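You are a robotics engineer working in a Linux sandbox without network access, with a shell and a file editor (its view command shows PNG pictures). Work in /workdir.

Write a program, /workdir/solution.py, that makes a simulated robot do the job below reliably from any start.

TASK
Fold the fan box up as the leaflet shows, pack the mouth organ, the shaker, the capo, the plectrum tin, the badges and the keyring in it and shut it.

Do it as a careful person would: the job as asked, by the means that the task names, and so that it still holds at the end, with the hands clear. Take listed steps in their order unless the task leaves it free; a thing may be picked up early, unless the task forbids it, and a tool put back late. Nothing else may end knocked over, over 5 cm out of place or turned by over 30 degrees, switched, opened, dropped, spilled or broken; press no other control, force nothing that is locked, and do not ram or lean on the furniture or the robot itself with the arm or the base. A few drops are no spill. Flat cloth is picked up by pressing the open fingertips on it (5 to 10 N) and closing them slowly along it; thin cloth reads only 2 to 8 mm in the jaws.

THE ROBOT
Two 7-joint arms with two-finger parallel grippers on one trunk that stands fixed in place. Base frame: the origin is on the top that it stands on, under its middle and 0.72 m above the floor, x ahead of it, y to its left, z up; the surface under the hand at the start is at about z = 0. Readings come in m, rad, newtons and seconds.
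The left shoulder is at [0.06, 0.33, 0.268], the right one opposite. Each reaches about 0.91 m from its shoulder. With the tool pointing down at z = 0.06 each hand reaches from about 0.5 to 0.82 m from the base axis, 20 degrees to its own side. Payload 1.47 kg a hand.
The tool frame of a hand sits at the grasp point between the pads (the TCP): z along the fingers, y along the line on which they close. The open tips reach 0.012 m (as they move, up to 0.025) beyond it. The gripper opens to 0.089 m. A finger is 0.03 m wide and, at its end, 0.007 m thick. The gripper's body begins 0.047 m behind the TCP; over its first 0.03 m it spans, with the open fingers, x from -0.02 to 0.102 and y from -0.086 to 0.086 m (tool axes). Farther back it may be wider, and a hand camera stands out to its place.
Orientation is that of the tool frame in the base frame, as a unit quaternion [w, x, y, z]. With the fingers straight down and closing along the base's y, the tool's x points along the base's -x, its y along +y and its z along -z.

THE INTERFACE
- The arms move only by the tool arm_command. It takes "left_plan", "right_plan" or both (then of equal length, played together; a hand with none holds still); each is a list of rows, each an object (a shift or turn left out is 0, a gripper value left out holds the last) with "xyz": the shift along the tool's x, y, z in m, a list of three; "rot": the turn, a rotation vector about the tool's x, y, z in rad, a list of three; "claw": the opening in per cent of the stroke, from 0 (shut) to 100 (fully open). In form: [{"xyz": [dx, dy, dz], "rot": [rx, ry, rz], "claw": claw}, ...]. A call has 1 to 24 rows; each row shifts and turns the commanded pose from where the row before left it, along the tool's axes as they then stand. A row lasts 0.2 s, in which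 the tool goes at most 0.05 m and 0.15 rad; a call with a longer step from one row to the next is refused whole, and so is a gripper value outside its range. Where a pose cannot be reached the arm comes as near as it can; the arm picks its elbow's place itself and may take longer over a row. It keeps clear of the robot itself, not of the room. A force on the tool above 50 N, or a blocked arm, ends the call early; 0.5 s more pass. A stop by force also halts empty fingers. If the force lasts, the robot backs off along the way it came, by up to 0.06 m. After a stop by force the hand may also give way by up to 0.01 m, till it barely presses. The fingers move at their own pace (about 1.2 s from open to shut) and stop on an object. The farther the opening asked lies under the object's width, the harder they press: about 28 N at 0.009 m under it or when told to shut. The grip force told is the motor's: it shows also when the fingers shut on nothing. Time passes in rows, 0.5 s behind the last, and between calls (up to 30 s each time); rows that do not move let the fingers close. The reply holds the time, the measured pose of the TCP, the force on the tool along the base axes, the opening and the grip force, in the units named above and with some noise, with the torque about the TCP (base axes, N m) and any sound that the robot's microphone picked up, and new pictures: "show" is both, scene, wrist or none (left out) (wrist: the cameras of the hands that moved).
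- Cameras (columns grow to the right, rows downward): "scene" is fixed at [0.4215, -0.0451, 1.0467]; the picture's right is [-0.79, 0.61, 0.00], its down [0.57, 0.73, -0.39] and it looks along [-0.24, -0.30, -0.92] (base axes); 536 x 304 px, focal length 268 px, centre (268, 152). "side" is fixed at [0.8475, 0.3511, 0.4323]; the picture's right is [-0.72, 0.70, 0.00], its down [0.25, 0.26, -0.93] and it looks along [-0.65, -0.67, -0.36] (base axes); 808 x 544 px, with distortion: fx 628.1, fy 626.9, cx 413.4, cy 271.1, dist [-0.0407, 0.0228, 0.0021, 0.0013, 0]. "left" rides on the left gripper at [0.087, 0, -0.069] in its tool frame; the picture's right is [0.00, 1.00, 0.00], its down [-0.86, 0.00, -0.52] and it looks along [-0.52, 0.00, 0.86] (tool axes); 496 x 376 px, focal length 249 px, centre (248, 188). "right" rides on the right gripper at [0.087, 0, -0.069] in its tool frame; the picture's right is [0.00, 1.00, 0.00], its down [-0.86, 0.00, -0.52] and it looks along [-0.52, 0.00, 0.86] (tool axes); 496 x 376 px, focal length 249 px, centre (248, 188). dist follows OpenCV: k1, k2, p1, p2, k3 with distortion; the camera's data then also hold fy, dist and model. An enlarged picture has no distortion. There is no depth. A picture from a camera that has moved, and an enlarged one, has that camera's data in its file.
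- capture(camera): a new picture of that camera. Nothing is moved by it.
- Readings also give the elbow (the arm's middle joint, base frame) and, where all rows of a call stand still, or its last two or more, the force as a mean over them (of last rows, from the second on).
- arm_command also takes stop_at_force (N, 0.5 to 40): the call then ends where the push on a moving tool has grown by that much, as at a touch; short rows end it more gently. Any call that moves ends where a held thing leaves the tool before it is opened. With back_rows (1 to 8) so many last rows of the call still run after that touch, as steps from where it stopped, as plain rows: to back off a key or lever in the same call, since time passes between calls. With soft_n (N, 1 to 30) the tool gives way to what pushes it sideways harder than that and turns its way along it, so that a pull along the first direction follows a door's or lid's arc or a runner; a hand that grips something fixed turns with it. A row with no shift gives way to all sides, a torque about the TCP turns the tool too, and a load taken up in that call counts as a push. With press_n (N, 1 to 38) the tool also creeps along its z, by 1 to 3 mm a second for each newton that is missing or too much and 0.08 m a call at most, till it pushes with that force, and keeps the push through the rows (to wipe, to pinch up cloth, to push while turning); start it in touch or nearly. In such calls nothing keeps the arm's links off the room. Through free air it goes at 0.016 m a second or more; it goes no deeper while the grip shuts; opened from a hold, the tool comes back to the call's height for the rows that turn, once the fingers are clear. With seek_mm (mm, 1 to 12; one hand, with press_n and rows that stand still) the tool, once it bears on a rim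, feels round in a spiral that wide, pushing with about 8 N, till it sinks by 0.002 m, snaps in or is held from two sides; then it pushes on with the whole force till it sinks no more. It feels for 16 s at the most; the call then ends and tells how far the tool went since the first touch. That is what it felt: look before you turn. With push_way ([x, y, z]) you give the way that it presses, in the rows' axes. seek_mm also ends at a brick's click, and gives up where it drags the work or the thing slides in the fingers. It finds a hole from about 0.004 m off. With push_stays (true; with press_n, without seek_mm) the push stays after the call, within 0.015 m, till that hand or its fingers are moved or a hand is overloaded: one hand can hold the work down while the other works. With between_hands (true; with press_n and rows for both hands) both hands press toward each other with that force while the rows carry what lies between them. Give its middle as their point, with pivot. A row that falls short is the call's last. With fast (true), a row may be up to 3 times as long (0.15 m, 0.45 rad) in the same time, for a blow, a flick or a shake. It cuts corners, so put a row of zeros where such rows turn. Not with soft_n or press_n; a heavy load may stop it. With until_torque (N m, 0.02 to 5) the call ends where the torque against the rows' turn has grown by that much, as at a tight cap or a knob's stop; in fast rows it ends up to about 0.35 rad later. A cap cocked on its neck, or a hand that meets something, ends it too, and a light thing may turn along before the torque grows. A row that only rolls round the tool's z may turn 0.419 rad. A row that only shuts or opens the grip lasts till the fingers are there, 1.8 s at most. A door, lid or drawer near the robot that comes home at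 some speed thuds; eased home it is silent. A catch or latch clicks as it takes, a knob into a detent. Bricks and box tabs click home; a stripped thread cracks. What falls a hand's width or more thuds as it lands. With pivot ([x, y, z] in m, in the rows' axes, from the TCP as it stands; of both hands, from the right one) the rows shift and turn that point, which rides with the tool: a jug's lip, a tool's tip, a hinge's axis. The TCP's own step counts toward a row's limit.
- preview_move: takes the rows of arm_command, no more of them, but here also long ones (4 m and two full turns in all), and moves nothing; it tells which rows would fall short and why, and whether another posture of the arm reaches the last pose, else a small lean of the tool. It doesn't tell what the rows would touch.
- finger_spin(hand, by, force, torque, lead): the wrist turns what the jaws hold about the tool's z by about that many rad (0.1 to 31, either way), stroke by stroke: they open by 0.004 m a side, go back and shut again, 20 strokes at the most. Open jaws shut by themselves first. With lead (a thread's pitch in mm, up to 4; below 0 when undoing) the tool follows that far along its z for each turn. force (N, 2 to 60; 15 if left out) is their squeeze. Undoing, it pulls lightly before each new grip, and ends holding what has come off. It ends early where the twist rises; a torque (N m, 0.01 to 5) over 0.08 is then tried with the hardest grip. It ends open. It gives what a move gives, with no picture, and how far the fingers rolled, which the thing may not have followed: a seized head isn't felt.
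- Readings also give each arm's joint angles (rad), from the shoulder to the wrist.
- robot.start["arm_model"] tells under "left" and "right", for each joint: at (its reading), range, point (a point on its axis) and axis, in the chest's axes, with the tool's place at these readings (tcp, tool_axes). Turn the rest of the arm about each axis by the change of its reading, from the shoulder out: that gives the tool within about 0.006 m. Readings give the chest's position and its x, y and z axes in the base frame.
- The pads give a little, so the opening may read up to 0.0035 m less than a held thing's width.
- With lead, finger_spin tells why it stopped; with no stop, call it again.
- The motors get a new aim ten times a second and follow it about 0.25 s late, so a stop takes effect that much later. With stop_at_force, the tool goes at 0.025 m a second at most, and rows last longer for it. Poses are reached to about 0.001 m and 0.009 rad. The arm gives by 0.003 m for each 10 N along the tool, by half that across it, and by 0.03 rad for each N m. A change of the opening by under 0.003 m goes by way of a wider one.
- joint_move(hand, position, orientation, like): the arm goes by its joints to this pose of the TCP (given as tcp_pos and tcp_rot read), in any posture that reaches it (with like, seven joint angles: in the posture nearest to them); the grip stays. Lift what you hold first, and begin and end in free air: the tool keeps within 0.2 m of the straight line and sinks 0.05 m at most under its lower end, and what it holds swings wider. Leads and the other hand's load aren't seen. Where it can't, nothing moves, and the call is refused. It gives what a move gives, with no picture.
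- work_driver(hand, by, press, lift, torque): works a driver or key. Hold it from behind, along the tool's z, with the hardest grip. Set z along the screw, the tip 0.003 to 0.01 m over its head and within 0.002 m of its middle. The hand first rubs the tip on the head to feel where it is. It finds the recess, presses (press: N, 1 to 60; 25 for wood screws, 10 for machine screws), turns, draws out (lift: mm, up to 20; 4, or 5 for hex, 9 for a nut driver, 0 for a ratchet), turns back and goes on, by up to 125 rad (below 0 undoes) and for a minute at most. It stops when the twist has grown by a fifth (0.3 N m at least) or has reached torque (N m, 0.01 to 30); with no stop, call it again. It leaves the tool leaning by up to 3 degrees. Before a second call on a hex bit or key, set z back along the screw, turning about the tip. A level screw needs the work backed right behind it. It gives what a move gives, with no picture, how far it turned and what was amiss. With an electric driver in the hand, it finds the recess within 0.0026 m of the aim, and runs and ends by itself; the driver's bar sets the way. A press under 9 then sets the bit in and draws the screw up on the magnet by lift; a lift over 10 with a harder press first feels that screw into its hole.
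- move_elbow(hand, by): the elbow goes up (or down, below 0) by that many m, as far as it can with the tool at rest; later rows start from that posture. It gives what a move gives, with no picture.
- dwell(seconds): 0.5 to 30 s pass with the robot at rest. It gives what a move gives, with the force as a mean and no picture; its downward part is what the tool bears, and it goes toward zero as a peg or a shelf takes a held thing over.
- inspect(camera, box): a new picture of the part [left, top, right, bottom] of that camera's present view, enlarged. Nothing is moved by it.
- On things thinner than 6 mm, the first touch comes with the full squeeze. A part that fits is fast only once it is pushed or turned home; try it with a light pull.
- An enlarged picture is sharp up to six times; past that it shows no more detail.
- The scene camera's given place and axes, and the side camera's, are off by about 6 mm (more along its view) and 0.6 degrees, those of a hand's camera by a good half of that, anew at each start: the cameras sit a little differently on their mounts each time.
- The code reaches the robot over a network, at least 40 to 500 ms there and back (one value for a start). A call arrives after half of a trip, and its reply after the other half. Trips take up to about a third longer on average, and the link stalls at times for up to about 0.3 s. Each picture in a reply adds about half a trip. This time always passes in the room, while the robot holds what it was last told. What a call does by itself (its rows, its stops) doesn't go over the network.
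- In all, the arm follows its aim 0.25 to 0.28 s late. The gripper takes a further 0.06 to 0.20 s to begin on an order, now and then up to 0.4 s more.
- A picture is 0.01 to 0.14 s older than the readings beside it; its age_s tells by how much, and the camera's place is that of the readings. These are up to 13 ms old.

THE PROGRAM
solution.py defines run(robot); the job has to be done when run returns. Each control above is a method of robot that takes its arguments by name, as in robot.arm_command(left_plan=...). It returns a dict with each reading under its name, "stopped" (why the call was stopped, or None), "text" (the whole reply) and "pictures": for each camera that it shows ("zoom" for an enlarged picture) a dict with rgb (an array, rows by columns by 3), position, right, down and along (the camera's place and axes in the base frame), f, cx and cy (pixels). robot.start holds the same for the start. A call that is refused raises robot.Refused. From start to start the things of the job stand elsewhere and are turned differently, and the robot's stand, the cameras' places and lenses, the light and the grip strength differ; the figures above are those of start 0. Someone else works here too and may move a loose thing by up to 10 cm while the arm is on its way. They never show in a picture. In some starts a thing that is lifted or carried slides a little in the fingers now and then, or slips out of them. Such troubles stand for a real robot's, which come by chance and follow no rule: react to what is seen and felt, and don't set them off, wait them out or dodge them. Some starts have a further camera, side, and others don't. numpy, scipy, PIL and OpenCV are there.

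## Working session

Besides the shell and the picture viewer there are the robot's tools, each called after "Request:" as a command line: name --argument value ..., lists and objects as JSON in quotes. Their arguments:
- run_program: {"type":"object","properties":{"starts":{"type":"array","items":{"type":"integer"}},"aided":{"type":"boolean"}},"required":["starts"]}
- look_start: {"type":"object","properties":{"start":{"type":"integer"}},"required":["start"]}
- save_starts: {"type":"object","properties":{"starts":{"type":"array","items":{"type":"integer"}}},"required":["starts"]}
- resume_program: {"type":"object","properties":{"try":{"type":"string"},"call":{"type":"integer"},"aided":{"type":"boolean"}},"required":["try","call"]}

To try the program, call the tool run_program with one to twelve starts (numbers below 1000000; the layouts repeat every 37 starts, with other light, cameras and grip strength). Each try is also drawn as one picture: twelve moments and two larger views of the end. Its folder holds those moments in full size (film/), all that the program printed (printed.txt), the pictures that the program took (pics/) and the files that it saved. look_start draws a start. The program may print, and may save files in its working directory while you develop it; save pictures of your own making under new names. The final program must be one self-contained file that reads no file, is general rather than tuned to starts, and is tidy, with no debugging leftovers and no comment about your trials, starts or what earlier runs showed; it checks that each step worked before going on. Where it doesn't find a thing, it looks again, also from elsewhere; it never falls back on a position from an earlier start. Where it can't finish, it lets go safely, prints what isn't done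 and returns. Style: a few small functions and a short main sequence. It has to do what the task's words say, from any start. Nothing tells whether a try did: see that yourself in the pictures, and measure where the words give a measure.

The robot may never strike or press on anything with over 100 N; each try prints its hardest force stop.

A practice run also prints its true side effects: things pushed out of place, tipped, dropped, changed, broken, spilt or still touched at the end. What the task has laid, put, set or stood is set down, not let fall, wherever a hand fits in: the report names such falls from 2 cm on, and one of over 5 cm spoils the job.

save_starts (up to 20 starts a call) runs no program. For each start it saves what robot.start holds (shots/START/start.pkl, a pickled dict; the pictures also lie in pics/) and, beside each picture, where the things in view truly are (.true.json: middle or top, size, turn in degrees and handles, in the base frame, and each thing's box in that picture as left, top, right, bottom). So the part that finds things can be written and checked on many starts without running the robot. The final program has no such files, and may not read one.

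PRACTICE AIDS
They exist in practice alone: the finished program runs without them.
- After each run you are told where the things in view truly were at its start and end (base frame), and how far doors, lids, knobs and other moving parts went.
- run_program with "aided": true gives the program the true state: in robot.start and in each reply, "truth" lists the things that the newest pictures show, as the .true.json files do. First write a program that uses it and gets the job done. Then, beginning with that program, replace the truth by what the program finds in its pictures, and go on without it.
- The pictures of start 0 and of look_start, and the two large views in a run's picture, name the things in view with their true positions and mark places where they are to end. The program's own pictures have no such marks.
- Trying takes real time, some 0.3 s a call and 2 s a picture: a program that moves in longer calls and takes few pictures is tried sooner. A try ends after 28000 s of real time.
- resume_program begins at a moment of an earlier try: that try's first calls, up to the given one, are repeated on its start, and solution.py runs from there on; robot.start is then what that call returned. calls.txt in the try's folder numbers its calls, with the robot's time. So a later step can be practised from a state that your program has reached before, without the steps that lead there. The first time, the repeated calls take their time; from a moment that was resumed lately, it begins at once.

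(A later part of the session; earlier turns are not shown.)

Request:
run_program --starts '[177,178,179,180,181,182,183,184,185,186]'

```text
start 177: the program ran to its end; ended at 1992 s after 956 calls; force stops 0; side effects: none; picture: runs/082_start177/film.png
truly, at the start (base frame, m): fan box middle [0.27, 0.25, 0.002], turned 146.0 degrees; mouth organ middle [0.452, 0.449, 0.019], turned -24.0 degrees; fan box inside top [0.269, 0.248, 0.003], turned 146.0 degrees; shaker middle [0.523, 0.592, 0.018], turned -23.0 degrees; capo middle [0.487, 0.521, 0.017], turned -28.0 degrees; plectrum tin middle [0.55, 0.4, 0.016], turned -29.0 degrees; badges middle [0.621, 0.543, 0.017], turned -26.0 degrees; keyring middle [0.586, 0.472, 0.018], turned -22.0 degrees; box leaflet middle [0.415, 0.136, 0.135], turned -107.0 degrees; fan box left back ear middle [0.305, 0.084, 0.002], turned to 0.0 degrees (shut 90.0, open 0.0); fan box left side middle [0.371, 0.181, 0.002], turned to -0.1 degrees (shut 90.0, open 0.0); fan box inner wall middle [0.369, 0.394, 0.002], turned to -0.0 degrees (shut 90.0, open 0.0); gift board middle [0.528, 0.501, 0.004], turned -26.0 degrees; fan box wall top middle [0.353, 0.37, 0.002], turned to -0.2 degrees (shut 90.0, open 0.0); fan box left lid wing middle [0.231, -0.005, 0.002], turned to -0.0 degrees (shut 90.0, open 0.0); fan box right front ear middle [0.236, 0.416, 0.002], turned to -0.0 degrees (shut 90.0, open 0.0)
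truly, at the end (base frame, m): fan box middle [0.264, -0.239, 0.002], turned 167.0 degrees; mouth organ middle [0.313, -0.281, 0.014], turned -103.0 degrees; shaker middle [0.27, -0.202, 0.013], turned -102.0 degrees; capo middle [0.261, -0.284, 0.012], turned -104.0 degrees; plectrum tin middle [0.222, -0.189, 0.011], turned -103.0 degrees; badges middle [0.207, -0.262, 0.012], turned -175.0 degrees; keyring middle [0.329, -0.202, 0.013], turned -104.0 degrees; fan box wall top middle [0.284, -0.152, 0.053], turned to 82.0 degrees (shut 90.0, open 0.0); fan box lid middle [0.262, -0.246, 0.053], turned to 92.4 degrees (shut 90.0, open 0.0); fan box lid flap middle [0.282, -0.161, 0.031], turned to 87.3 degrees (shut 90.0, open 0.0); fan box back wall middle [0.242, -0.329, 0.027], turned to 87.6 degrees (shut 90.0, open 0.0); fan box left back ear middle [0.309, -0.34, 0.027], turned to 89.4 degrees (shut 90.0, open 0.0); fan box inner wall middle [0.283, -0.156, 0.028], turned to 97.1 degrees (shut 90.0, open 0.0); fan box front wall middle [0.285, -0.149, 0.027], turned to 89.5 degrees (shut 90.0, open 0.0); fan box right front ear middle [0.218, -0.137, 0.027], turned to 89.6 degrees (shut 90.0, open 0.0); fan box left lid wing middle [0.349, -0.263, 0.033], turned to 100.7 degrees (shut 90.0, open 0.0)
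truly, parts that move: fan box left back ear turns from 90 (shut) to 0 (open) degrees: 0 at the start, -78.9 to 165.8 on the way, 89.4 at the end; fan box left side turns from 90 (shut) to 0 (open) degrees: -0.1 at the start, -0.1 to 161.3 on the way, 89.5 at the end; fan box inner wall turns from 90 (shut) to 0 (open) degrees: -0 at the start, -0 to 110.4 on the way, 97.1 at the end; fan box wall top turns from 90 (shut) to 0 (open) degrees: -0.2 at the start, -0.2 to 97.7 on the way, 82 at the end; fan box left lid wing turns from 90 (shut) to 0 (open) degrees: -0 at the start, -0 to 172 on the way, 100.7 at the end; fan box right front ear turns from 90 (shut) to 0 (open) degrees: -0 at the start, -78.8 to 154.8 on the way, 89.6 at the end; fan box back wall turns from 90 (shut) to 0 (open) degrees: -0 at the start, -1.2 to 90.5 on the way, 87.6 at the end; fan box lid turns from 90 (shut) to 0 (open) degrees: 0 at the start, -1.8 to 92.4 on the way, 92.4 at the end

start 178: the program ran to its end; ended at 1392 s after 775 calls; force stops 0; side effects: none; picture: runs/082_start178/film.png
truly, at the start (base frame, m): fan box middle [0.333, 0.134, 0.002], turned -17.0 degrees; mouth organ middle [0.366, -0.145, 0.019], turned -158.0 degrees; fan box inside top [0.333, 0.136, 0.003], turned -17.0 degrees; shaker middle [0.419, -0.296, 0.018], turned -157.0 degrees; capo middle [0.393, -0.22, 0.017], turned -162.0 degrees; plectrum tin middle [0.262, -0.182, 0.016], turned -163.0 degrees; badges middle [0.316, -0.333, 0.017], turned -160.0 degrees; keyring middle [0.289, -0.257, 0.018], turned -156.0 degrees; fan box right front ear middle [0.416, -0.013, 0.002], turned to -0.0 degrees (shut 90.0, open 0.0); fan box right side middle [0.45, 0.099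, 0.002], turned to 0.0 degrees (shut 90.0, open 0.0); fan box front wall middle [0.299, 0.022, 0.002], turned to -0.0 degrees (shut 90.0, open 0.0); fan box wall top middle [0.291, -0.006, 0.002], turned to -0.0 degrees (shut 90.0, open 0.0); gift board middle [0.35, -0.235, 0.004], turned -160.0 degrees; fan box inner wall middle [0.283, -0.033, 0.002], turned to 0.0 degrees (shut 90.0, open 0.0); fan box right back ear middle [0.483, 0.211, 0.002], turned to 0.0 degrees (shut 90.0, open 0.0); fan box left front ear middle [0.182, 0.057, 0.002], turned to -0.0 degrees (shut 90.0, open 0.0)
truly, at the end (base frame, m): fan box middle [0.359, 0.079, 0.002], turned -18.0 degrees; mouth organ middle [0.314, 0.125, 0.014], turned -108.0 degrees; fan box inside top [0.36, 0.08, 0.003], turned -18.0 degrees; shaker middle [0.348, 0.042, 0.013], turned -107.0 degrees; capo middle [0.366, 0.121, 0.012], turned -108.0 degrees; plectrum tin middle [0.393, 0.02, 0.011], turned -109.0 degrees; badges middle [0.418, 0.098, 0.012], turned -89.0 degrees; keyring middle [0.289, 0.045, 0.013], turned -108.0 degrees; fan box lid middle [0.362, 0.085, 0.05], turned to 94.0 degrees (shut 90.0, open 0.0); fan box wall top middle [0.332, -0.006, 0.053], turned to 81.1 degrees (shut 90.0, open 0.0); fan box right lid wing middle [0.445, 0.055, 0.03], turned to 100.7 degrees (shut 90.0, open 0.0); fan box back wall middle [0.388, 0.167, 0.027], turned to 87.7 degrees (shut 90.0, open 0.0); fan box right side middle [0.451, 0.049, 0.027], turned to 90.1 degrees (shut 90.0, open 0.0); fan box left back ear middle [0.322, 0.184, 0.027], turned to 89.5 degrees (shut 90.0, open 0.0); fan box inner wall middle [0.333, -0.002, 0.029], turned to 98.0 degrees (shut 90.0, open 0.0); fan box right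 front ear middle [0.396, -0.026, 0.027], turned to 89.6 degrees (shut 90.0, open 0.0)
truly, parts that move: fan box right front ear turns from 90 (shut) to 0 (open) degrees: -0 at the start, -78.9 to 156 on the way, 89.6 at the end; fan box right side turns from 90 (shut) to 0 (open) degrees: 0 at the start, 0 to 161.2 on the way, 90.1 at the end; fan box front wall turns from 90 (shut) to 0 (open) degrees: -0 at the start, -1 to 90.6 on the way, 89.5 at the end; fan box wall top turns from 90 (shut) to 0 (open) degrees: -0 at the start, -0 to 97.7 on the way, 81.1 at the end; fan box inner wall turns from 90 (shut) to 0 (open) degrees: 0 at the start, -1.6 to 110.5 on the way, 98 at the end; fan box right back ear turns from 90 (shut) to 0 (open) degrees: 0 at the start, -78.9 to 166.8 on the way, 89.5 at the end; fan box left front ear turns from 90 (shut) to 0 (open) degrees: -0 at the start, -78.8 to 156 on the way, 89.6 at the end; fan box left lid wing turns from 90 (shut) to 0 (open) degrees: 0 at the start, 0 to 172 on the way, 100.6 at the end

start 179: the program ran to its end; ended at 1439 s after 823 calls; force stops 0; side effects: none; picture: runs/082_start179/film.png
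truly, at the start (base frame, m): fan box middle [0.253, 0.258, 0.002], turned -7.0 degrees; mouth organ middle [0.239, -0.084, 0.019], turned -94.0 degrees; fan box inside top [0.254, 0.259, 0.003], turned -7.0 degrees; shaker middle [0.399, -0.099, 0.018], turned -93.0 degrees; capo middle [0.319, -0.091, 0.017], turned -98.0 degrees; plectrum tin middle [0.229, -0.193, 0.016], turned -99.0 degrees; badges middle [0.388, -0.209, 0.017], turned -96.0 degrees; keyring middle [0.308, -0.201, 0.018], turned -92.0 degrees; fan box right front ear middle [0.361, 0.127, 0.002], turned to -0.0 degrees (shut 90.0, open 0.0); gift board middle [0.315, -0.136, 0.004], turned -96.0 degrees; fan box right side middle [0.375, 0.244, 0.002], turned to 0.0 degrees (shut 90.0, open 0.0); fan box front wall middle [0.24, 0.141, 0.002], turned to -0.0 degrees (shut 90.0, open 0.0); fan box wall top middle [0.237, 0.113, 0.002], turned to -0.0 degrees (shut 90.0, open 0.0); fan box inner wall middle [0.233, 0.084, 0.002], turned to 0.0 degrees (shut 90.0, open 0.0); fan box right back ear middle [0.388, 0.36, 0.002], turned to 0.0 degrees (shut 90.0, open 0.0); fan box left front ear middle [0.119, 0.155, 0.002], turned to -0.0 degrees (shut 90.0, open 0.0)
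truly, at the end (base frame, m): fan box middle [0.359, 0.159, 0.002], turned -28.0 degrees; mouth organ middle [0.32, 0.212, 0.014], turned 62.0 degrees; fan box inside top [0.36, 0.161, 0.003], turned -28.0 degrees; shaker middle [0.342, 0.124, 0.013], turned 64.0 degrees; capo middle [0.372, 0.2, 0.012], turned 62.0 degrees; plectrum tin middle [0.384, 0.096, 0.011], turned -118.0 degrees; badges middle [0.42, 0.168, 0.012], turned -31.0 degrees; keyring middle [0.283, 0.139, 0.013], turned 63.0 degrees; fan box lid middle [0.362, 0.166, 0.051], turned to 93.5 degrees (shut 90.0, open 0.0); fan box wall top middle [0.318, 0.081, 0.053], turned to 81.5 degrees (shut 90.0, open 0.0); fan box lid flap middle [0.322, 0.088, 0.028], turned to 86.2 degrees (shut 90.0, open 0.0); fan box inner wall middle [0.32, 0.084, 0.028], turned to 97.6 degrees (shut 90.0, open 0.0); fan box front wall middle [0.317, 0.078, 0.027], turned to 89.5 degrees (shut 90.0, open 0.0); fan box back wall middle [0.402, 0.241, 0.027], turned to 87.7 degrees (shut 90.0, open 0.0); fan box left lid wing middle [0.282, 0.204, 0.031], turned to 100.3 degrees (shut 90.0, open 0.0); fan box left front ear middle [0.258, 0.112, 0.027], turned to 89.6 degrees (shut 90.0, open 0.0)
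truly, parts that move: fan box right front ear turns from 90 (shut) to 0 (open) degrees: -0 at the start, -78.8 to 161.1 on the way, 89.6 at the end; fan box right side turns from 90 (shut) to 0 (open) degrees: 0 at the start, 0 to 161.2 on the way, 89.9 at the end; fan box front wall turns from 90 (shut) to 0 (open) degrees: -0 at the start, -0.9 to 90.6 on the way, 89.5 at the end; fan box wall top turns from 90 (shut) to 0 (open) degrees: -0 at the start, -0 to 98 on the way, 81.5 at the end; fan box inner wall turns from 90 (shut) to 0 (open) degrees: 0 at the start, -1.6 to 109.8 on the way, 97.6 at the end; fan box right back ear turns from 90 (shut) to 0 (open) degrees: 0 at the start, -78.7 to 165.3 on the way, 89.5 at the end; fan box left front ear turns from 90 (shut) to 0 (open) degrees: -0 at the start, -76.6 to 155.9 on the way, 89.6 at the end; fan box lid turns from 90 (shut) to 0 (open) degrees: 0 at the start, -6.7 to 93.5 on the way, 93.5 at the end

start 180: the program ran to its end; ended at 1302 s after 757 calls; force stops 2, the hardest at 50 N; side effects: none; picture: runs/082_start180/film.png
truly, at the start (base frame, m): fan box middle [0.319, 0.328, 0.002], turned 2.0 degrees; mouth organ middle [0.235, -0.187, 0.019], turned -101.0 degrees; fan box inside top [0.319, 0.329, 0.003], turned 2.0 degrees; shaker middle [0.39, -0.224, 0.018], turned -100.0 degrees; capo middle [0.312, -0.205, 0.017], turned -105.0 degrees; plectrum tin middle [0.209, -0.294, 0.016], turned -106.0 degrees; badges middle [0.365, -0.331, 0.017], turned -103.0 degrees; keyring middle [0.287, -0.312, 0.018], turned -99.0 degrees; fan box right front ear middle [0.446, 0.215, 0.002], turned to -0.0 degrees (shut 90.0, open 0.0); gift board middle [0.302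, -0.249, 0.004], turned -103.0 degrees; fan box inner wall middle [0.326, 0.153, 0.002], turned to 0.0 degrees (shut 90.0, open 0.0); fan box wall top middle [0.325, 0.181, 0.002], turned to -0.0 degrees (shut 90.0, open 0.0); fan box front wall middle [0.324, 0.21, 0.002], turned to -0.0 degrees (shut 90.0, open 0.0); fan box right side middle [0.442, 0.332, 0.002], turned to 0.0 degrees (shut 90.0, open 0.0)
truly, at the end (base frame, m): fan box middle [0.42, -0.008, 0.002], turned 32.0 degrees; mouth organ middle [0.357, -0.019, 0.014], turned 122.0 degrees; fan box inside top [0.419, -0.007, 0.003], turned 32.0 degrees; shaker middle [0.44, -0.043, 0.013], turned -57.0 degrees; capo middle [0.389, 0.025, 0.012], turned -58.0 degrees; plectrum tin middle [0.485, -0.017, 0.011], turned -59.0 degrees; badges middle [0.444, 0.046, 0.012], turned -26.0 degrees; keyring middle [0.4, -0.085, 0.013], turned -57.0 degrees; fan box wall top middle [0.467, -0.083, 0.053], turned to 80.9 degrees (shut 90.0, open 0.0); fan box lid middle [0.416, -0.002, 0.05], turned to 93.8 degrees (shut 90.0, open 0.0); fan box left front ear middle [0.41, -0.119, 0.027], turned to 89.6 degrees (shut 90.0, open 0.0); fan box left lid wing middle [0.343, -0.052, 0.03], turned to 99.8 degrees (shut 90.0, open 0.0); fan box inner wall middle [0.465, -0.08, 0.029], turned to 98.2 degrees (shut 90.0, open 0.0); fan box lid flap middle [0.463, -0.076, 0.027], turned to 85.9 degrees (shut 90.0, open 0.0); fan box front wall middle [0.469, -0.086, 0.027], turned to 89.5 degrees (shut 90.0, open 0.0); fan box left side middle [0.338, -0.059, 0.027], turned to 89.8 degrees (shut 90.0, open 0.0)
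truly, parts that move: fan box right front ear turns from 90 (shut) to 0 (open) degrees: -0 at the start, -78.9 to 161.8 on the way, 89.6 at the end; fan box inner wall turns from 90 (shut) to 0 (open) degrees: 0 at the start, -1.6 to 109.7 on the way, 98.2 at the end; fan box wall top turns from 90 (shut) to 0 (open) degrees: -0 at the start, -0 to 97.7 on the way, 80.9 at the end; fan box front wall turns from 90 (shut) to 0 (open) degrees: -0 at the start, -1.1 to 90.6 on the way, 89.5 at the end; fan box right side turns from 90 (shut) to 0 (open) degrees: 0 at the start, 0 to 161.4 on the way, 90.2 at the end; fan box back wall turns from 90 (shut) to 0 (open) degrees: -0 at the start, -0.3 to 90.5 on the way, 87.7 at the end; fan box lid turns from 90 (shut) to 0 (open) degrees: 0 at the start, 0 to 93.8 on the way, 93.8 at the end; fan box right back ear turns from 90 (shut) to 0 (open) degrees: 0 at the start, -78.9 to 165.2 on the way, 89.5 at the end

start 181: the program ran to its end; ended at 1481 s after 847 calls; force stops 0; side effects: none; picture: runs/082_start181/film.png
truly, at the start (base frame, m): fan box middle [0.172, -0.154, 0.002], turned 16.0 degrees; mouth organ middle [0.134, -0.632, 0.019], turned -47.0 degrees; fan box inside top [0.172, -0.153, 0.003], turned 16.0 degrees; shaker middle [0.254, -0.527, 0.018], turned -46.0 degrees; capo middle [0.194, -0.579, 0.017], turned -51.0 degrees; plectrum tin middle [0.207, -0.715, 0.016], turned -52.0 degrees; badges middle [0.327, -0.609, 0.017], turned -49.0 degrees; keyring middle [0.267, -0.662, 0.018], turned -45.0 degrees; lead tester power switch middle [-0.075, -0.928, 0.122], turned to -0.0 degrees (shut 0.0, open 50.0); fan box right side middle [0.29, -0.121, 0.002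], turned to 0.0 degrees (shut 90.0, open 0.0); gift board middle [0.224, -0.613, 0.004], turned -49.0 degrees; fan box right back ear middle [0.258, -0.009, 0.002], turned to 0.0 degrees (shut 90.0, open 0.0); fan box right front ear middle [0.321, -0.234, 0.002], turned to -0.0 degrees (shut 90.0, open 0.0); fan box right lid wing middle [0.217, 0.1, 0.002], turned to 0.0 degrees (shut 90.0, open 0.0); fan box back wall middle [0.14, -0.041, 0.002], turned to -0.0 degrees (shut 90.0, open 0.0); fan box front wall middle [0.204, -0.267, 0.002], turned to -0.0 degrees (shut 90.0, open 0.0)
truly, at the end (base frame, m): fan box middle [0.339, -0.001, 0.002], turned -3.0 degrees; mouth organ middle [0.283, 0.028, 0.014], turned 86.0 degrees; fan box inside top [0.339, 0.0, 0.003], turned -3.0 degrees; shaker middle [0.336, -0.041, 0.013], turned 88.0 degrees; capo middle [0.335, 0.04, 0.012], turned -94.0 degrees; plectrum tin middle [0.387, -0.051, 0.011], turned 87.0 degrees; badges middle [0.393, 0.03, 0.012], turned 82.0 degrees; keyring middle [0.28, -0.053, 0.013], turned 86.0 degrees; fan box wall top middle [0.334, -0.09, 0.053], turned to 81.2 degrees (shut 90.0, open 0.0); fan box lid middle [0.339, 0.006, 0.05], turned to 93.9 degrees (shut 90.0, open 0.0); fan box inner wall middle [0.334, -0.086, 0.028], turned to 97.9 degrees (shut 90.0, open 0.0); fan box lid flap middle [0.334, -0.081, 0.027], turned to 85.9 degrees (shut 90.0, open 0.0); fan box front wall middle [0.333, -0.093, 0.027], turned to 89.5 degrees (shut 90.0, open 0.0); fan box right front ear middle [0.401, -0.093, 0.027], turned to 89.6 degrees (shut 90.0, open 0.0); fan box right lid wing middle [0.427, -0.002, 0.03], turned to 100.3 degrees (shut 90.0, open 0.0); fan box back wall middle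 [0.344, 0.091, 0.027], turned to 87.7 degrees (shut 90.0, open 0.0)
truly, parts that move: lead tester power switch turns from 0 (shut) to 50 (open) degrees: -0 at the start, -0 to -0 on the way, -0 at the end; fan box right side turns from 90 (shut) to 0 (open) degrees: 0 at the start, 0 to 161.2 on the way, 90.1 at the end; fan box right back ear turns from 90 (shut) to 0 (open) degrees: 0 at the start, -78.8 to 163.8 on the way, 89.5 at the end; fan box right front ear turns from 90 (shut) to 0 (open) degrees: -0 at the start, -78.8 to 159 on the way, 89.6 at the end; fan box right lid wing turns from 90 (shut) to 0 (open) degrees: 0 at the start, 0 to 172 on the way, 100.3 at the end; fan box back wall turns from 90 (shut) to 0 (open) degrees: -0 at the start, -0.3 to 90.5 on the way, 87.7 at the end; fan box front wall turns from 90 (shut) to 0 (open) degrees: -0 at the start, -0 to 90.5 on the way, 89.5 at the end; fan box inner wall turns from 90 (shut) to 0 (open) degrees: -0 at the start, -0 to 109.3 on the way, 97.9 at the end

start 182: the program ran to its end; ended at 1550 s after 788 calls; force stops 1, the hardest at 50 N; side effects: none; picture: runs/082_start182/film.png
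truly, at the start (base frame, m): fan box middle [0.244, -0.146, 0.002], turned 173.0 degrees; mouth organ middle [0.196, 0.331, 0.019], turned -82.0 degrees; fan box inside top [0.244, -0.147, 0.003], turned 173.0 degrees; shaker middle [0.355, 0.348, 0.018], turned -81.0 degrees; capo middle [0.276, 0.339, 0.017], turned -86.0 degrees; plectrum tin middle [0.208, 0.221, 0.016], turned -87.0 degrees; badges middle [0.367, 0.239, 0.017], turned -84.0 degrees; keyring middle [0.288, 0.23, 0.018], turned -80.0 degrees; lead tester power switch middle [0.426, 0.578, 0.122], turned to -0.0 degrees (shut 0.0, open 50.0); lead tester test button middle [0.48, 0.65, 0.113], slid to -0.0 (shut 0.0, open 0.002); fan box left front ear middle [0.379, -0.044, 0.002], turned to -0.0 degrees (shut 90.0, open 0.0); box leaflet middle [0.565, -0.245, 0.133], turned -90.0 degrees; patch chart middle [0.629, 0.22, 0.133], turned -90.0 degrees; fan box left side middle [0.365, -0.161, 0.002], turned to 0.0 degrees (shut 90.0, open 0.0); fan box inner wall middle [0.265, 0.028, 0.002], turned to -0.0 degrees (shut 90.0, open 0.0); fan box wall top middle [0.262, -0.001, 0.002], turned to -0.0 degrees (shut 90.0, open 0.0)
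truly, at the end (base frame, m): fan box middle [0.364, 0.004, 0.002], turned 162.0 degrees; mouth organ middle [0.409, -0.04, 0.014], turned 71.0 degrees; fan box inside top [0.364, 0.002, 0.003], turned 162.0 degrees; shaker middle [0.377, 0.039, 0.013], turned -107.0 degrees; capo middle [0.358, -0.038, 0.012], turned 72.0 degrees; plectrum tin middle [0.327, 0.056, 0.011], turned -108.0 degrees; badges middle [0.304, -0.013, 0.012], turned -102.0 degrees; keyring middle [0.433, 0.037, 0.013], turned 71.0 degrees; fan box wall top middle [0.392, 0.088, 0.053], turned to 81.5 degrees (shut 90.0, open 0.0); fan box lid middle [0.362, -0.003, 0.053], turned to 92.4 degrees (shut 90.0, open 0.0); fan box lid flap middle [0.389, 0.08, 0.032], turned to 87.3 degrees (shut 90.0, open 0.0); fan box inner wall middle [0.391, 0.084, 0.028], turned to 97.6 degrees (shut 90.0, open 0.0); fan box front wall middle [0.393, 0.091, 0.027], turned to 89.5 degrees (shut 90.0, open 0.0); fan box right lid wing middle [0.279, 0.028, 0.033], turned to 100.2 degrees (shut 90.0, open 0.0); fan box left front ear middle [0.456, 0.066, 0.027], turned to 89.6 degrees (shut 90.0, open 0.0); fan box right side middle [0.272, 0.034, 0.027], turned to 89.8 degrees (shut 90.0, open 0.0)
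truly, parts that move: lead tester power switch turns from 0 (shut) to 50 (open) degrees: -0 at the start, -0 to -0 on the way, -0 at the end; lead tester test button slides from 0 (shut) to 2 (open) mm: -0 at the start, -0 to -0 on the way, -0 at the end; fan box left front ear turns from 90 (shut) to 0 (open) degrees: -0 at the start, -72.7 to 152.8 on the way, 89.6 at the end; fan box left side turns from 90 (shut) to 0 (open) degrees: 0 at the start, 0 to 159.6 on the way, 89.3 at the end; fan box inner wall turns from 90 (shut) to 0 (open) degrees: -0 at the start, -1.6 to 110 on the way, 97.6 at the end; fan box wall top turns from 90 (shut) to 0 (open) degrees: -0 at the start, -0 to 97.6 on the way, 81.5 at the end; pack charger power switch turns from 0 (shut) to 50 (open) degrees: -0 at the start, -0 to -0 on the way, -0 at the end; fan box left lid wing turns from 90 (shut) to 0 (open) degrees: 0 at the start, 0 to 172 on the way, 100.9 at the end

start 183: the program ran to its end; ended at 1329 s after 727 calls; force stops 0; side effects: none; picture: runs/082_start183/film.png
truly, at the start (base frame, m): fan box middle [0.323, 0.028, 0.002], turned -15.0 degrees; mouth organ middle [0.317, -0.364, 0.019], turned 169.0 degrees; fan box inside top [0.324, 0.03, 0.003], turned -15.0 degrees; shaker middle [0.281, -0.52, 0.018], turned 170.0 degrees; capo middle [0.299, -0.442, 0.017], turned 165.0 degrees; plectrum tin middle [0.21, -0.339, 0.016], turned 164.0 degrees; badges middle [0.174, -0.495, 0.017], turned 167.0 degrees; keyring middle [0.192, -0.417, 0.018], turned 171.0 degrees; lead tester power switch middle [0.025, -0.728, 0.122], turned to -0.0 degrees (shut 0.0, open 50.0); lead tester test button middle [-0.03, -0.8, 0.113],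 slid to -0.0 (shut 0.0, open 0.002); fan box right side middle [0.441, -0.004, 0.002], turned to 0.0 degrees (shut 90.0, open 0.0); fan box right front ear middle [0.41, -0.117, 0.002], turned to -0.0 degrees (shut 90.0, open 0.0); fan box right back ear middle [0.472, 0.109, 0.002], turned to 0.0 degrees (shut 90.0, open 0.0); fan box front wall middle [0.292, -0.085, 0.002], turned to -0.0 degrees (shut 90.0, open 0.0); fan box back wall middle [0.354, 0.142, 0.002], turned to -0.0 degrees (shut 90.0, open 0.0); fan box wall top middle [0.284, -0.112, 0.002], turned to -0.0 degrees (shut 90.0, open 0.0)
truly, at the end (base frame, m): fan box middle [0.381, -0.013, 0.002], turned 13.0 degrees; mouth organ middle [0.317, 0.0, 0.014], turned 104.0 degrees; fan box inside top [0.381, -0.011, 0.003], turned 13.0 degrees; shaker middle [0.39, -0.051, 0.013], turned -77.0 degrees; capo middle [0.363, 0.027, 0.012], turned 102.0 degrees; plectrum tin middle [0.441, -0.04, 0.011], turned 103.0 degrees; badges middle [0.424, 0.033, 0.012], turned 0.0 degrees; keyring middle [0.338, -0.078, 0.013], turned -78.0 degrees; fan box wall top middle [0.4, -0.099, 0.053], turned to 81.4 degrees (shut 90.0, open 0.0); fan box lid middle [0.379, -0.006, 0.052], turned to 92.4 degrees (shut 90.0, open 0.0); fan box lid flap middle [0.399, -0.091, 0.031], turned to 87.3 degrees (shut 90.0, open 0.0); fan box inner wall middle [0.4, -0.096, 0.028], turned to 97.7 degrees (shut 90.0, open 0.0); fan box front wall middle [0.401, -0.103, 0.027], turned to 89.5 degrees (shut 90.0, open 0.0); fan box left front ear middle [0.335, -0.114, 0.027], turned to 89.6 degrees (shut 90.0, open 0.0); fan box left lid wing middle [0.294, -0.029, 0.033], turned to 100.4 degrees (shut 90.0, open 0.0); fan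 box back wall middle [0.361, 0.077, 0.027], turned to 87.6 degrees (shut 90.0, open 0.0)
truly, parts that move: lead tester power switch turns from 0 (shut) to 50 (open) degrees: -0 at the start, -0 to -0 on the way, -0 at the end; lead tester test button slides from 0 (shut) to 2 (open) mm: -0 at the start, -0 to -0 on the way, -0 at the end; fan box right side turns from 90 (shut) to 0 (open) degrees: 0 at the start, 0 to 161.2 on the way, 89.9 at the end; fan box right front ear turns from 90 (shut) to 0 (open) degrees: -0 at the start, -78.9 to 155.9 on the way, 89.6 at the end; fan box right back ear turns from 90 (shut) to 0 (open) degrees: 0 at the start, -78.9 to 165.4 on the way, 89.5 at the end; fan box front wall turns from 90 (shut) to 0 (open) degrees: -0 at the start, -0.8 to 90.6 on the way, 89.5 at the end; fan box back wall turns from 90 (shut) to 0 (open) degrees: -0 at the start, -0.2 to 90.5 on the way, 87.6 at the end; fan box wall top turns from 90 (shut) to 0 (open) degrees: -0 at the start, -0 to 98.3 on the way, 81.4 at the end

start 184: the program ran to its end; ended at 1335 s after 791 calls; force stops 0; side effects: none; picture: runs/082_start184/film.png
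truly, at the start (base frame, m): fan box middle [0.359, 0.18, 0.002], turned -1.0 degrees; mouth organ middle [0.443, -0.27, 0.019], turned 89.0 degrees; fan box inside top [0.359, 0.182, 0.003], turned -1.0 degrees; shaker middle [0.284, -0.261, 0.018], turned 90.0 degrees; capo middle [0.363, -0.266, 0.017], turned 85.0 degrees; plectrum tin middle [0.45, -0.161, 0.016], turned 84.0 degrees; badges middle [0.29, -0.152, 0.017], turned 87.0 degrees; keyring middle [0.37, -0.156, 0.018], turned 91.0 degrees; gift board middle [0.366, -0.221, 0.004], turned 87.0 degrees; fan box front wall middle [0.356, 0.063, 0.002], turned to -0.0 degrees (shut 90.0, open 0.0); fan box wall top middle [0.355, 0.034, 0.002], turned to -0.0 degrees (shut 90.0, open 0.0); fan box inner wall middle [0.355, 0.006, 0.002], turned to 0.0 degrees (shut 90.0, open 0.0); fan box right front ear middle [0.478, 0.06, 0.002], turned to -0.0 degrees (shut 90.0, open 0.0); fan box right side middle [0.481, 0.177, 0.002], turned to 0.0 degrees (shut 90.0, open 0.0); fan box left front ear middle [0.234, 0.066, 0.002], turned to -0.0 degrees (shut 90.0, open 0.0); fan box left side middle [0.237, 0.183, 0.002], turned to 0.0 degrees (shut 90.0, open 0.0)
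truly, at the end (base frame, m): fan box middle [0.4, 0.033, 0.002], turned 29.0 degrees; mouth organ middle [0.334, 0.028, 0.014], turned 119.0 degrees; fan box inside top [0.399, 0.034, 0.003], turned 29.0 degrees; shaker middle [0.416, 0.002, 0.013], turned 120.0 degrees; capo middle [0.371, 0.065, 0.012], turned 119.0 degrees; plectrum tin middle [0.466, 0.025, 0.011], turned 119.0 degrees; badges middle [0.426, 0.09, 0.012], turned 116.0 degrees; keyring middle [0.375, -0.039, 0.013], turned 119.0 degrees; fan box wall top middle [0.443, -0.045, 0.053], turned to 80.9 degrees (shut 90.0, open 0.0); fan box lid middle [0.397, 0.039, 0.052], turned to 92.8 degrees (shut 90.0, open 0.0); fan box left front ear middle [0.384, -0.077, 0.027], turned to 89.6 degrees (shut 90.0, open 0.0); fan box lid flap middle [0.439, -0.037, 0.03], turned to 87.0 degrees (shut 90.0, open 0.0); fan box inner wall middle [0.441, -0.041, 0.029], turned to 98.2 degrees (shut 90.0, open 0.0); fan box left lid wing middle [0.321, -0.006, 0.032], turned to 100.3 degrees (shut 90.0, open 0.0); fan box front wall middle [0.444, -0.048, 0.027], turned to 89.5 degrees (shut 90.0, open 0.0); fan box left side middle [0.315, -0.014, 0.027], turned to 89.6 degrees (shut 90.0, open 0.0)
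truly, parts that move: fan box front wall turns from 90 (shut) to 0 (open) degrees: -0 at the start, -1.2 to 90.6 on the way, 89.5 at the end; fan box wall top turns from 90 (shut) to 0 (open) degrees: -0 at the start, -0 to 98.3 on the way, 80.9 at the end; fan box inner wall turns from 90 (shut) to 0 (open) degrees: 0 at the start, -1.6 to 111 on the way, 98.2 at the end; fan box right front ear turns from 90 (shut) to 0 (open) degrees: -0 at the start, -78.8 to 159.6 on the way, 89.6 at the end; fan box right side turns from 90 (shut) to 0 (open) degrees: 0 at the start, 0 to 161.1 on the way, 89.9 at the end; fan box left front ear turns from 90 (shut) to 0 (open) degrees: -0 at the start, -78.9 to 157.9 on the way, 89.6 at the end; fan box left side turns from 90 (shut) to 0 (open) degrees: 0 at the start, 0 to 161.2 on the way, 89.6 at the end; fan box lid flap turns from 90 (shut) to 0 (open) degrees: 0 at the start, 0 to 100.8 on the way, 87 at the end

start 185: the program ran to its end; ended at 1376 s after 774 calls; force stops 0; side effects: none; picture: runs/082_start185/film.png
truly, at the start (base frame, m): fan box middle [0.315, -0.147, 0.002], turned 61.0 degrees; mouth organ middle [0.172, -0.589, 0.019], turned -21.0 degrees; fan box inside top [0.313, -0.146, 0.003], turned 61.0 degrees; shaker middle [0.235, -0.442, 0.018], turned -20.0 degrees; capo middle [0.204, -0.515, 0.017], turned -25.0 degrees; plectrum tin middle [0.274, -0.632, 0.016], turned -26.0 degrees; badges middle [0.336, -0.485, 0.017], turned -23.0 degrees; keyring middle [0.305, -0.558, 0.018], turned -19.0 degrees; lead tester power switch middle [0.025, -0.928, 0.122], turned to -0.0 degrees (shut 0.0, open 50.0); fan box right front ear middle [0.477, -0.097, 0.002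], turned to -0.0 degrees (shut 90.0, open 0.0); fan box right side middle [0.374, -0.04, 0.002], turned to 0.0 degrees (shut 90.0, open 0.0); fan box front wall middle [0.417, -0.204, 0.002], turned to -0.0 degrees (shut 90.0, open 0.0); fan box wall top middle [0.443, -0.218, 0.002], turned to -0.0 degrees (shut 90.0, open 0.0); fan box right back ear middle [0.272, 0.017, 0.002], turned to 0.0 degrees (shut 90.0, open 0.0); fan box inner wall middle [0.468, -0.231, 0.002], turned to 0.0 degrees (shut 90.0, open 0.0); patch chart middle [-0.179, -0.57, 0.133], turned 90.0 degrees
truly, at the end (base frame, m): fan box middle [0.36, -0.001, 0.002], turned 13.0 degrees; mouth organ middle [0.299, 0.013, 0.014], turned 103.0 degrees; fan box inside top [0.36, 0.001, 0.003], turned 13.0 degrees; shaker middle [0.37, -0.038, 0.013], turned 105.0 degrees; capo middle [0.343, 0.04, 0.012], turned 103.0 degrees; plectrum tin middle [0.419, -0.026, 0.011], turned 103.0 degrees; badges middle [0.402, 0.047, 0.012], turned 79.0 degrees; keyring middle [0.321, -0.063, 0.013], turned 103.0 degrees; fan box wall top middle [0.38, -0.087, 0.053], turned to 80.8 degrees (shut 90.0, open 0.0); fan box lid middle [0.359, 0.006, 0.053], turned to 92.3 degrees (shut 90.0, open 0.0); fan box lid flap middle [0.378, -0.079, 0.032], turned to 87.4 degrees (shut 90.0, open 0.0); fan box inner wall middle [0.379, -0.084, 0.029], turned to 98.3 degrees (shut 90.0, open 0.0); fan box front wall middle [0.38, -0.09, 0.027], turned to 89.5 degrees (shut 90.0, open 0.0); fan box left front ear middle [0.314, -0.102, 0.027], turned to 89.6 degrees (shut 90.0, open 0.0); fan box left lid wing middle [0.273, -0.016, 0.033], turned to 100.2 degrees (shut 90.0, open 0.0); fan box back wall middle [0.34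, 0.09, 0.027], turned to 87.6 degrees (shut 90.0, open 0.0)
truly, parts that move: lead tester power switch turns from 0 (shut) to 50 (open) degrees: -0 at the start, -0 to -0 on the way, -0 at the end; fan box right front ear turns from 90 (shut) to 0 (open) degrees: -0 at the start, -78.9 to 163.3 on the way, 89.6 at the end; fan box right side turns from 90 (shut) to 0 (open) degrees: 0 at the start, 0 to 161.4 on the way, 90.1 at the end; fan box front wall turns from 90 (shut) to 0 (open) degrees: -0 at the start, -0.1 to 90.6 on the way, 89.5 at the end; fan box wall top turns from 90 (shut) to 0 (open) degrees: -0 at the start, -0 to 97.7 on the way, 80.8 at the end; fan box right back ear turns from 90 (shut) to 0 (open) degrees: 0 at the start, -78.8 to 163.1 on the way, 89.5 at the end; fan box inner wall turns from 90 (shut) to 0 (open) degrees: 0 at the start, 0 to 109.6 on the way, 98.3 at the end; fan box left front ear turns from 90 (shut) to 0 (open) degrees: -0 at the start, -78.8 to 161.1 on the way, 89.6 at the end

start 186: the program ran to its end; ended at 1511 s after 736 calls; force stops 0; side effects: none; picture: runs/082_start186/film.png
truly, at the start (base frame, m): fan box middle [0.26, 0.195, 0.002], turned 38.0 degrees; mouth organ middle [0.286, -0.175, 0.019], turned -155.0 degrees; fan box inside top [0.259, 0.197, 0.003], turned 38.0 degrees; shaker middle [0.348, -0.323, 0.018], turned -154.0 degrees; capo middle [0.317, -0.249, 0.017], turned -159.0 degrees; plectrum tin middle [0.185, -0.218, 0.016], turned -160.0 degrees; badges middle [0.247, -0.365, 0.017], turned -157.0 degrees; keyring middle [0.216, -0.292, 0.018], turned -153.0 degrees; gift board middle [0.276, -0.266, 0.004], turned -157.0 degrees; fan box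 inner wall middle [0.368, 0.058, 0.002], turned to 0.0 degrees (shut 90.0, open 0.0); fan box wall top middle [0.35, 0.081, 0.002], turned to -0.0 degrees (shut 90.0, open 0.0); fan box front wall middle [0.332, 0.103, 0.002], turned to -0.0 degrees (shut 90.0, open 0.0); fan box right front ear middle [0.428, 0.179, 0.002], turned to -0.0 degrees (shut 90.0, open 0.0); fan box left front ear middle [0.237, 0.027, 0.002], turned to -0.0 degrees (shut 90.0, open 0.0)
truly, at the end (base frame, m): fan box middle [0.381, -0.002, 0.002], turned 8.0 degrees; mouth organ middle [0.32, 0.016, 0.014], turned -81.0 degrees; fan box inside top [0.38, 0.0, 0.003], turned 8.0 degrees; shaker middle [0.384, -0.036, 0.013], turned -81.0 degrees; capo middle [0.367, 0.04, 0.012], turned 98.0 degrees; plectrum tin middle [0.437, -0.03, 0.011], turned 98.0 degrees; badges middle [0.426, 0.039, 0.012], turned 31.0 degrees; keyring middle [0.331, -0.062, 0.013], turned -82.0 degrees; fan box wall top middle [0.393, -0.09, 0.053], turned to 81.9 degrees (shut 90.0, open 0.0); fan box lid middle [0.38, 0.005, 0.052], turned to 92.4 degrees (shut 90.0, open 0.0); fan box lid flap middle [0.392, -0.081, 0.031], turned to 87.3 degrees (shut 90.0, open 0.0); fan box inner wall middle [0.392, -0.086, 0.028], turned to 97.2 degrees (shut 90.0, open 0.0); fan box front wall middle [0.393, -0.093, 0.027], turned to 89.5 degrees (shut 90.0, open 0.0); fan box left front ear middle [0.326, -0.099, 0.027], turned to 89.6 degrees (shut 90.0, open 0.0); fan box left lid wing middle [0.293, -0.011, 0.033], turned to 101.4 degrees (shut 90.0, open 0.0); fan box back wall middle [0.368, 0.09, 0.027], turned to 87.6 degrees (shut 90.0, open 0.0)
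truly, parts that move: fan box inner wall turns from 90 (shut) to 0 (open) degrees: 0 at the start, -0.8 to 110 on the way, 97.2 at the end; fan box wall top turns from 90 (shut) to 0 (open) degrees: -0 at the start, -0 to 97.7 on the way, 81.9 at the end; fan box front wall turns from 90 (shut) to 0 (open) degrees: -0 at the start, -0.3 to 90.6 on the way, 89.5 at the end; fan box right front ear turns from 90 (shut) to 0 (open) degrees: -0 at the start, -78.9 to 160.4 on the way, 89.6 at the end; fan box left front ear turns from 90 (shut) to 0 (open) degrees: -0 at the start, -78.8 to 161.6 on the way, 89.6 at the end; fan box right back ear turns from 90 (shut) to 0 (open) degrees: 0 at the start, -78.9 to 165.4 on the way, 89.5 at the end; fan box right lid wing turns from 90 (shut) to 0 (open) degrees: 0 at the start, 0 to 172 on the way, 100.7 at the end; fan box right side turns from 90 (shut) to 0 (open) degrees: 0 at the start, 0 to 161.5 on the way, 90.1 at the end
```

```bash
cd /workdir; ls runs/082_start177 runs/082_start177/film; cat runs/082_start*/printed.txt | head; python3 - <<'EOF'
import glob
for r in sorted(glob.glob('runs/082_start*'))+['runs/080_start47','runs/080_start53','runs/080_start55']:
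    c=''.join({'arm_command':'a','joint_move':'J','capture':'.'}.get(l.split()[-1],'?') for l in open(r+'/calls.txt'))
    print(r[-9:],len(c),c[-230:])
EOF
head -3 runs/082_start180/calls.txt
```

```text
runs/082_start177:
calls.txt
film
film.png
pics
printed.txt
solution.py

runs/082_start177/film:
00_0s.png
01_54s.png
02_114s.png
03_186s.png
04_294s.png
05_454s.png
06_700s.png
07_866s.png
08_1069s.png
09_1319s.png
10_1660s.png
11_1992s.png
_start177 956 a.aaaaa.aaa.Ja.aJa.aaaaaa.aaa.Ja.aJa.aaaaaa.aaa.Ja.aJJ.aa.aaaaJJJ..J.JaJa.aaaaa.aaa.Ja.aJa.aa.aaaaJJ..Ja.JaJa.aaaaaa.aaa.Ja.aJa.aaaaa.aaa.Ja.aa.aaaaJJ..Ja.aa.aJa.aa.aaaaaaaaaaaaaaaaaaJJ..Ja.J.JJa.J.JJ.JJaaaaaaaaJa.J.JJ.J.JJ.JJJJ..
_start178 775 aa.aaaaaaaaaaaaJJJ..JJ.aa.aaaaJJJ..Ja.aa.aaaaJa.aa.aaaaaaaaJJ..Ja.aJJaa.aaaaa.aaa.J.JaJa.aaaaa.aaa.Ja.aJ.aJJaa.aaaaa.aaa.J.aJJaa.aaaaa.aaa.JJ.aJJaa.aaaaa.aaa.J.aJJaa.aaaaa.aaa.Ja.aJJa.aa.aaaaJJ..Ja.aa.aJa.aa.aaaaaaaaaaaaaaaaaaJJ..
_start179 823 ..JJa.aa.aaaaJJJ..JJa.aa.aaaaaaJa.aa.aaaaaaaaJJ..Ja.JaJa.aaaaa.aaa.Ja.aJa.aaaaa.aaa.Ja.aJJaa.aaaaa.aaa.J.aJJaa.aaaaa.aaa.J.JaJa.aaaaaaaJJJ..J.JaJa.aaaaa.aaa.Ja.aJJaa.aaaaa.aaa.Ja.aJJa.aa.aaaaJJ..Ja.aa.aJa.aa.aaaaaaaaaaaaaaaaaaJJ..
_start180 757 aaJJ..JJ.aa.aaaaaaaaJa.aa.aaaaaaaaaaaJJJ..J.aa.aaaaaJa.aa.aaaaaaaaJJ..Ja.aJJaa.aaaaa.aaa.JJ.aJa.aaaaa.aaa.Ja.aJ.aJ.aJ.aJ.aJ.aJJaa.aaaaa.aaa.J.JaJa.aaaaa.aaa.Ja.aJJaa.aaaaa.aaa.JJ.aJJaa.aaaaa.aaa.Ja.aa.aJa.aa.aaaaaaaaaaaaaaaaaaJJ..
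_start181 847 aa.aaaaaaaaaaaJJ..JJa.aa.aaaaJJ..Ja.aa.aaaaJa.aa.aaaaaaaaJJ..Ja.JaJa.aaaaaa.aaa.Ja.aJa.aaaaaa.aaa.Ja.aJa.aaaaaa.aaa.Ja.aJa.aaaaaaaaJJJ..J.JaJa.aaaaaa.aaa.Ja.aJa.aaaaaa.aaa.Ja.aJa.aaaaaa.aaa.JJa.Ja.aa.aaJa.aa.aaaaaaaaaaaaaaaaaaJJ..
_start182 788 JJa.aa.aaaaJJJ..JJ.aa.aaaaaaaaJ.aa.aaaaaaaaaaaJJ..J.aa.aaaaJa.aa.aaaaaaaaJJ..Ja.aJJaa.aaaaaa.aaa.J.JaJa.aaaaa.aaa.Ja.aJJaa.aaaaaa.aaa.J.aJ.aJJ.aJ.aJa.aaaaa.aaa.Ja.aJa.aaaaa.aaa.Ja.aJa.aaaaaa.aaa.Ja.aa.aJa.aa.aaaaaaaaaaaaaaaaaaJJ..
_start183 727 aaaaaaaaaaaaaaaaaaaaJJ..J.aa.aaaaaaaaJa.aa.aaaaaaaaaaaJJJ..J.aa.aaaaaJa.aa.aaaaaaaaJJ..Ja.JaJa.aaaaa.aaa.Ja.aJa.aaaaa.aaa.Ja.aJa.aaaaa.aaa.Ja.aJa.aaaaa.aaa.Ja.aJa.aaaaaa.aaa.Ja.aJa.aaaaa.aaa.Ja.aJa.aa.aJa.aa.aaaaaaaaaaaaaaaaaaJJ..
_start184 791 Ja.aa.aaaaJJ..J.aa.aaaaaaaaaJ.aa.aaaaaaaaaaaJJ..J.aa.aaaaaaJa.aa.aaaaaaaaJJ..Ja.JaJa.aaaaa.aaa.Ja.aJJaa.aaaaa.aaa.J.aJ.Ja.aJ.aJaJa.aaaaa.aaa.Ja.aJa.aaaaa.aaa.Ja.aJJa.aaaaa.aaa.JJ.aJJaa.aaaaa.aaa.Ja.aa.aJa.aa.aaaaaaaaaaaaaaaaaaJJ..
_start185 774 aaaaaaaaaJJJ..JJa.aa.aaaaJJ..Ja.aa.aaaaaJa.aa.aaaaaaaaJJ..Ja.JaJa.aaaaaa.aaa.Ja.aJa.aaaaa.aaa.Ja.aJa.aaaaaa.aaa.Ja.aJa.aaaaaa.aaa.Ja.aJa.aaaaaa.aaa.Ja.aJa.aaaaa.aaaaaaJJJ..J.JaJa.aaaaa.aaa.JJa.Ja.aa.aaJJa.aa.aaaaaaaaaaaaaaaaaaJJ..
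_start186 736 aaaaaaaaaaaaJJJ..J.aa.aaaaaaaaJa.aa.aaaaaaaaaaaJJ..J.aa.aaaaJa.aa.aaaaaaaaJJ..Ja.aJJaa.aaaaa.aaa.J.JaJa.aaaaa.aaa.Ja.aJ.Ja.aaJJ.aJJa.aaaaa.aaa.J.JaJa.aaaaa.aaa.Ja.aJa.aaaaaa.aaa.Ja.aJa.aaaaa.aaa.Ja.aa.aJa.aa.aaaaaaaaaaaaaaaaaaJJ..
0_start47 968 aaaaaaJa.aa.aaaaaaaaJJ..Ja.aJJa.aa.aaaaJJJJ..J.JaJa.aaaaaa.aaa.Ja.aJa.aaaaa.aaa.Ja.aJa.aaaaaaaJJJ..Ja.aJ.JaJa.aaaaaa.aaa.Ja.aJa.aaaaaa.aaa.Ja.aJa.aaaaaa.aaa.Ja.aJa.aaaaaa.aaa.JJa.aJa.aa.aaaaJJJ..Ja.aa.aJa.aa.aaaaaaaaaaaaaaaaaaJJ..
0_start53 751 aaaaaJJ..JJa.aa.aaaaJJ..J.aa.aaaaaaaaJ.aa.aaaaaaaaaaaJJ..J.aa.aaaaaaJa.aa.aaaaaaaaJJ..Ja.aJJaa.aaaaa.aaa.J.JaJa.aaaaa.aaa.Ja.aJJaa.aaaaa.aaa.J.aJJaa.aaaaa.aaa.J.aJJaa.aaaaa.aaa.J.aJJaa.aaaaa.aaa.Ja.aa.aJa.aa.aaaaaaaaaaaaaaaaaaJJ..
0_start55 883 .aaaaaaaJJJ..Ja.JaJa.aaaaaa.aaa.Ja.aJa.aaaaaa.aaa.Ja.aJa.aaaaaa.aaa.Ja.aJ.aJ.aJ.aJ.aJ.aJ.aJ.Ja.aaJJ.aJa.aaaaaa.aaa.Ja.aJ.aJ.aJ.aJ.aJ.aJ.aJ.J.aJ.aJaJa.aaaaaa.aaa.Ja.aJ.aJ.aJ.aJ.aJ.aJ.aJ.aJ.J.aJ.aJa.aa.aaJa.aa.aaaaaaaaaaaaaaaaaaJJ..
1 1.5 s arm_command
2 2.5 s arm_command
3 4.7 s joint_move
```

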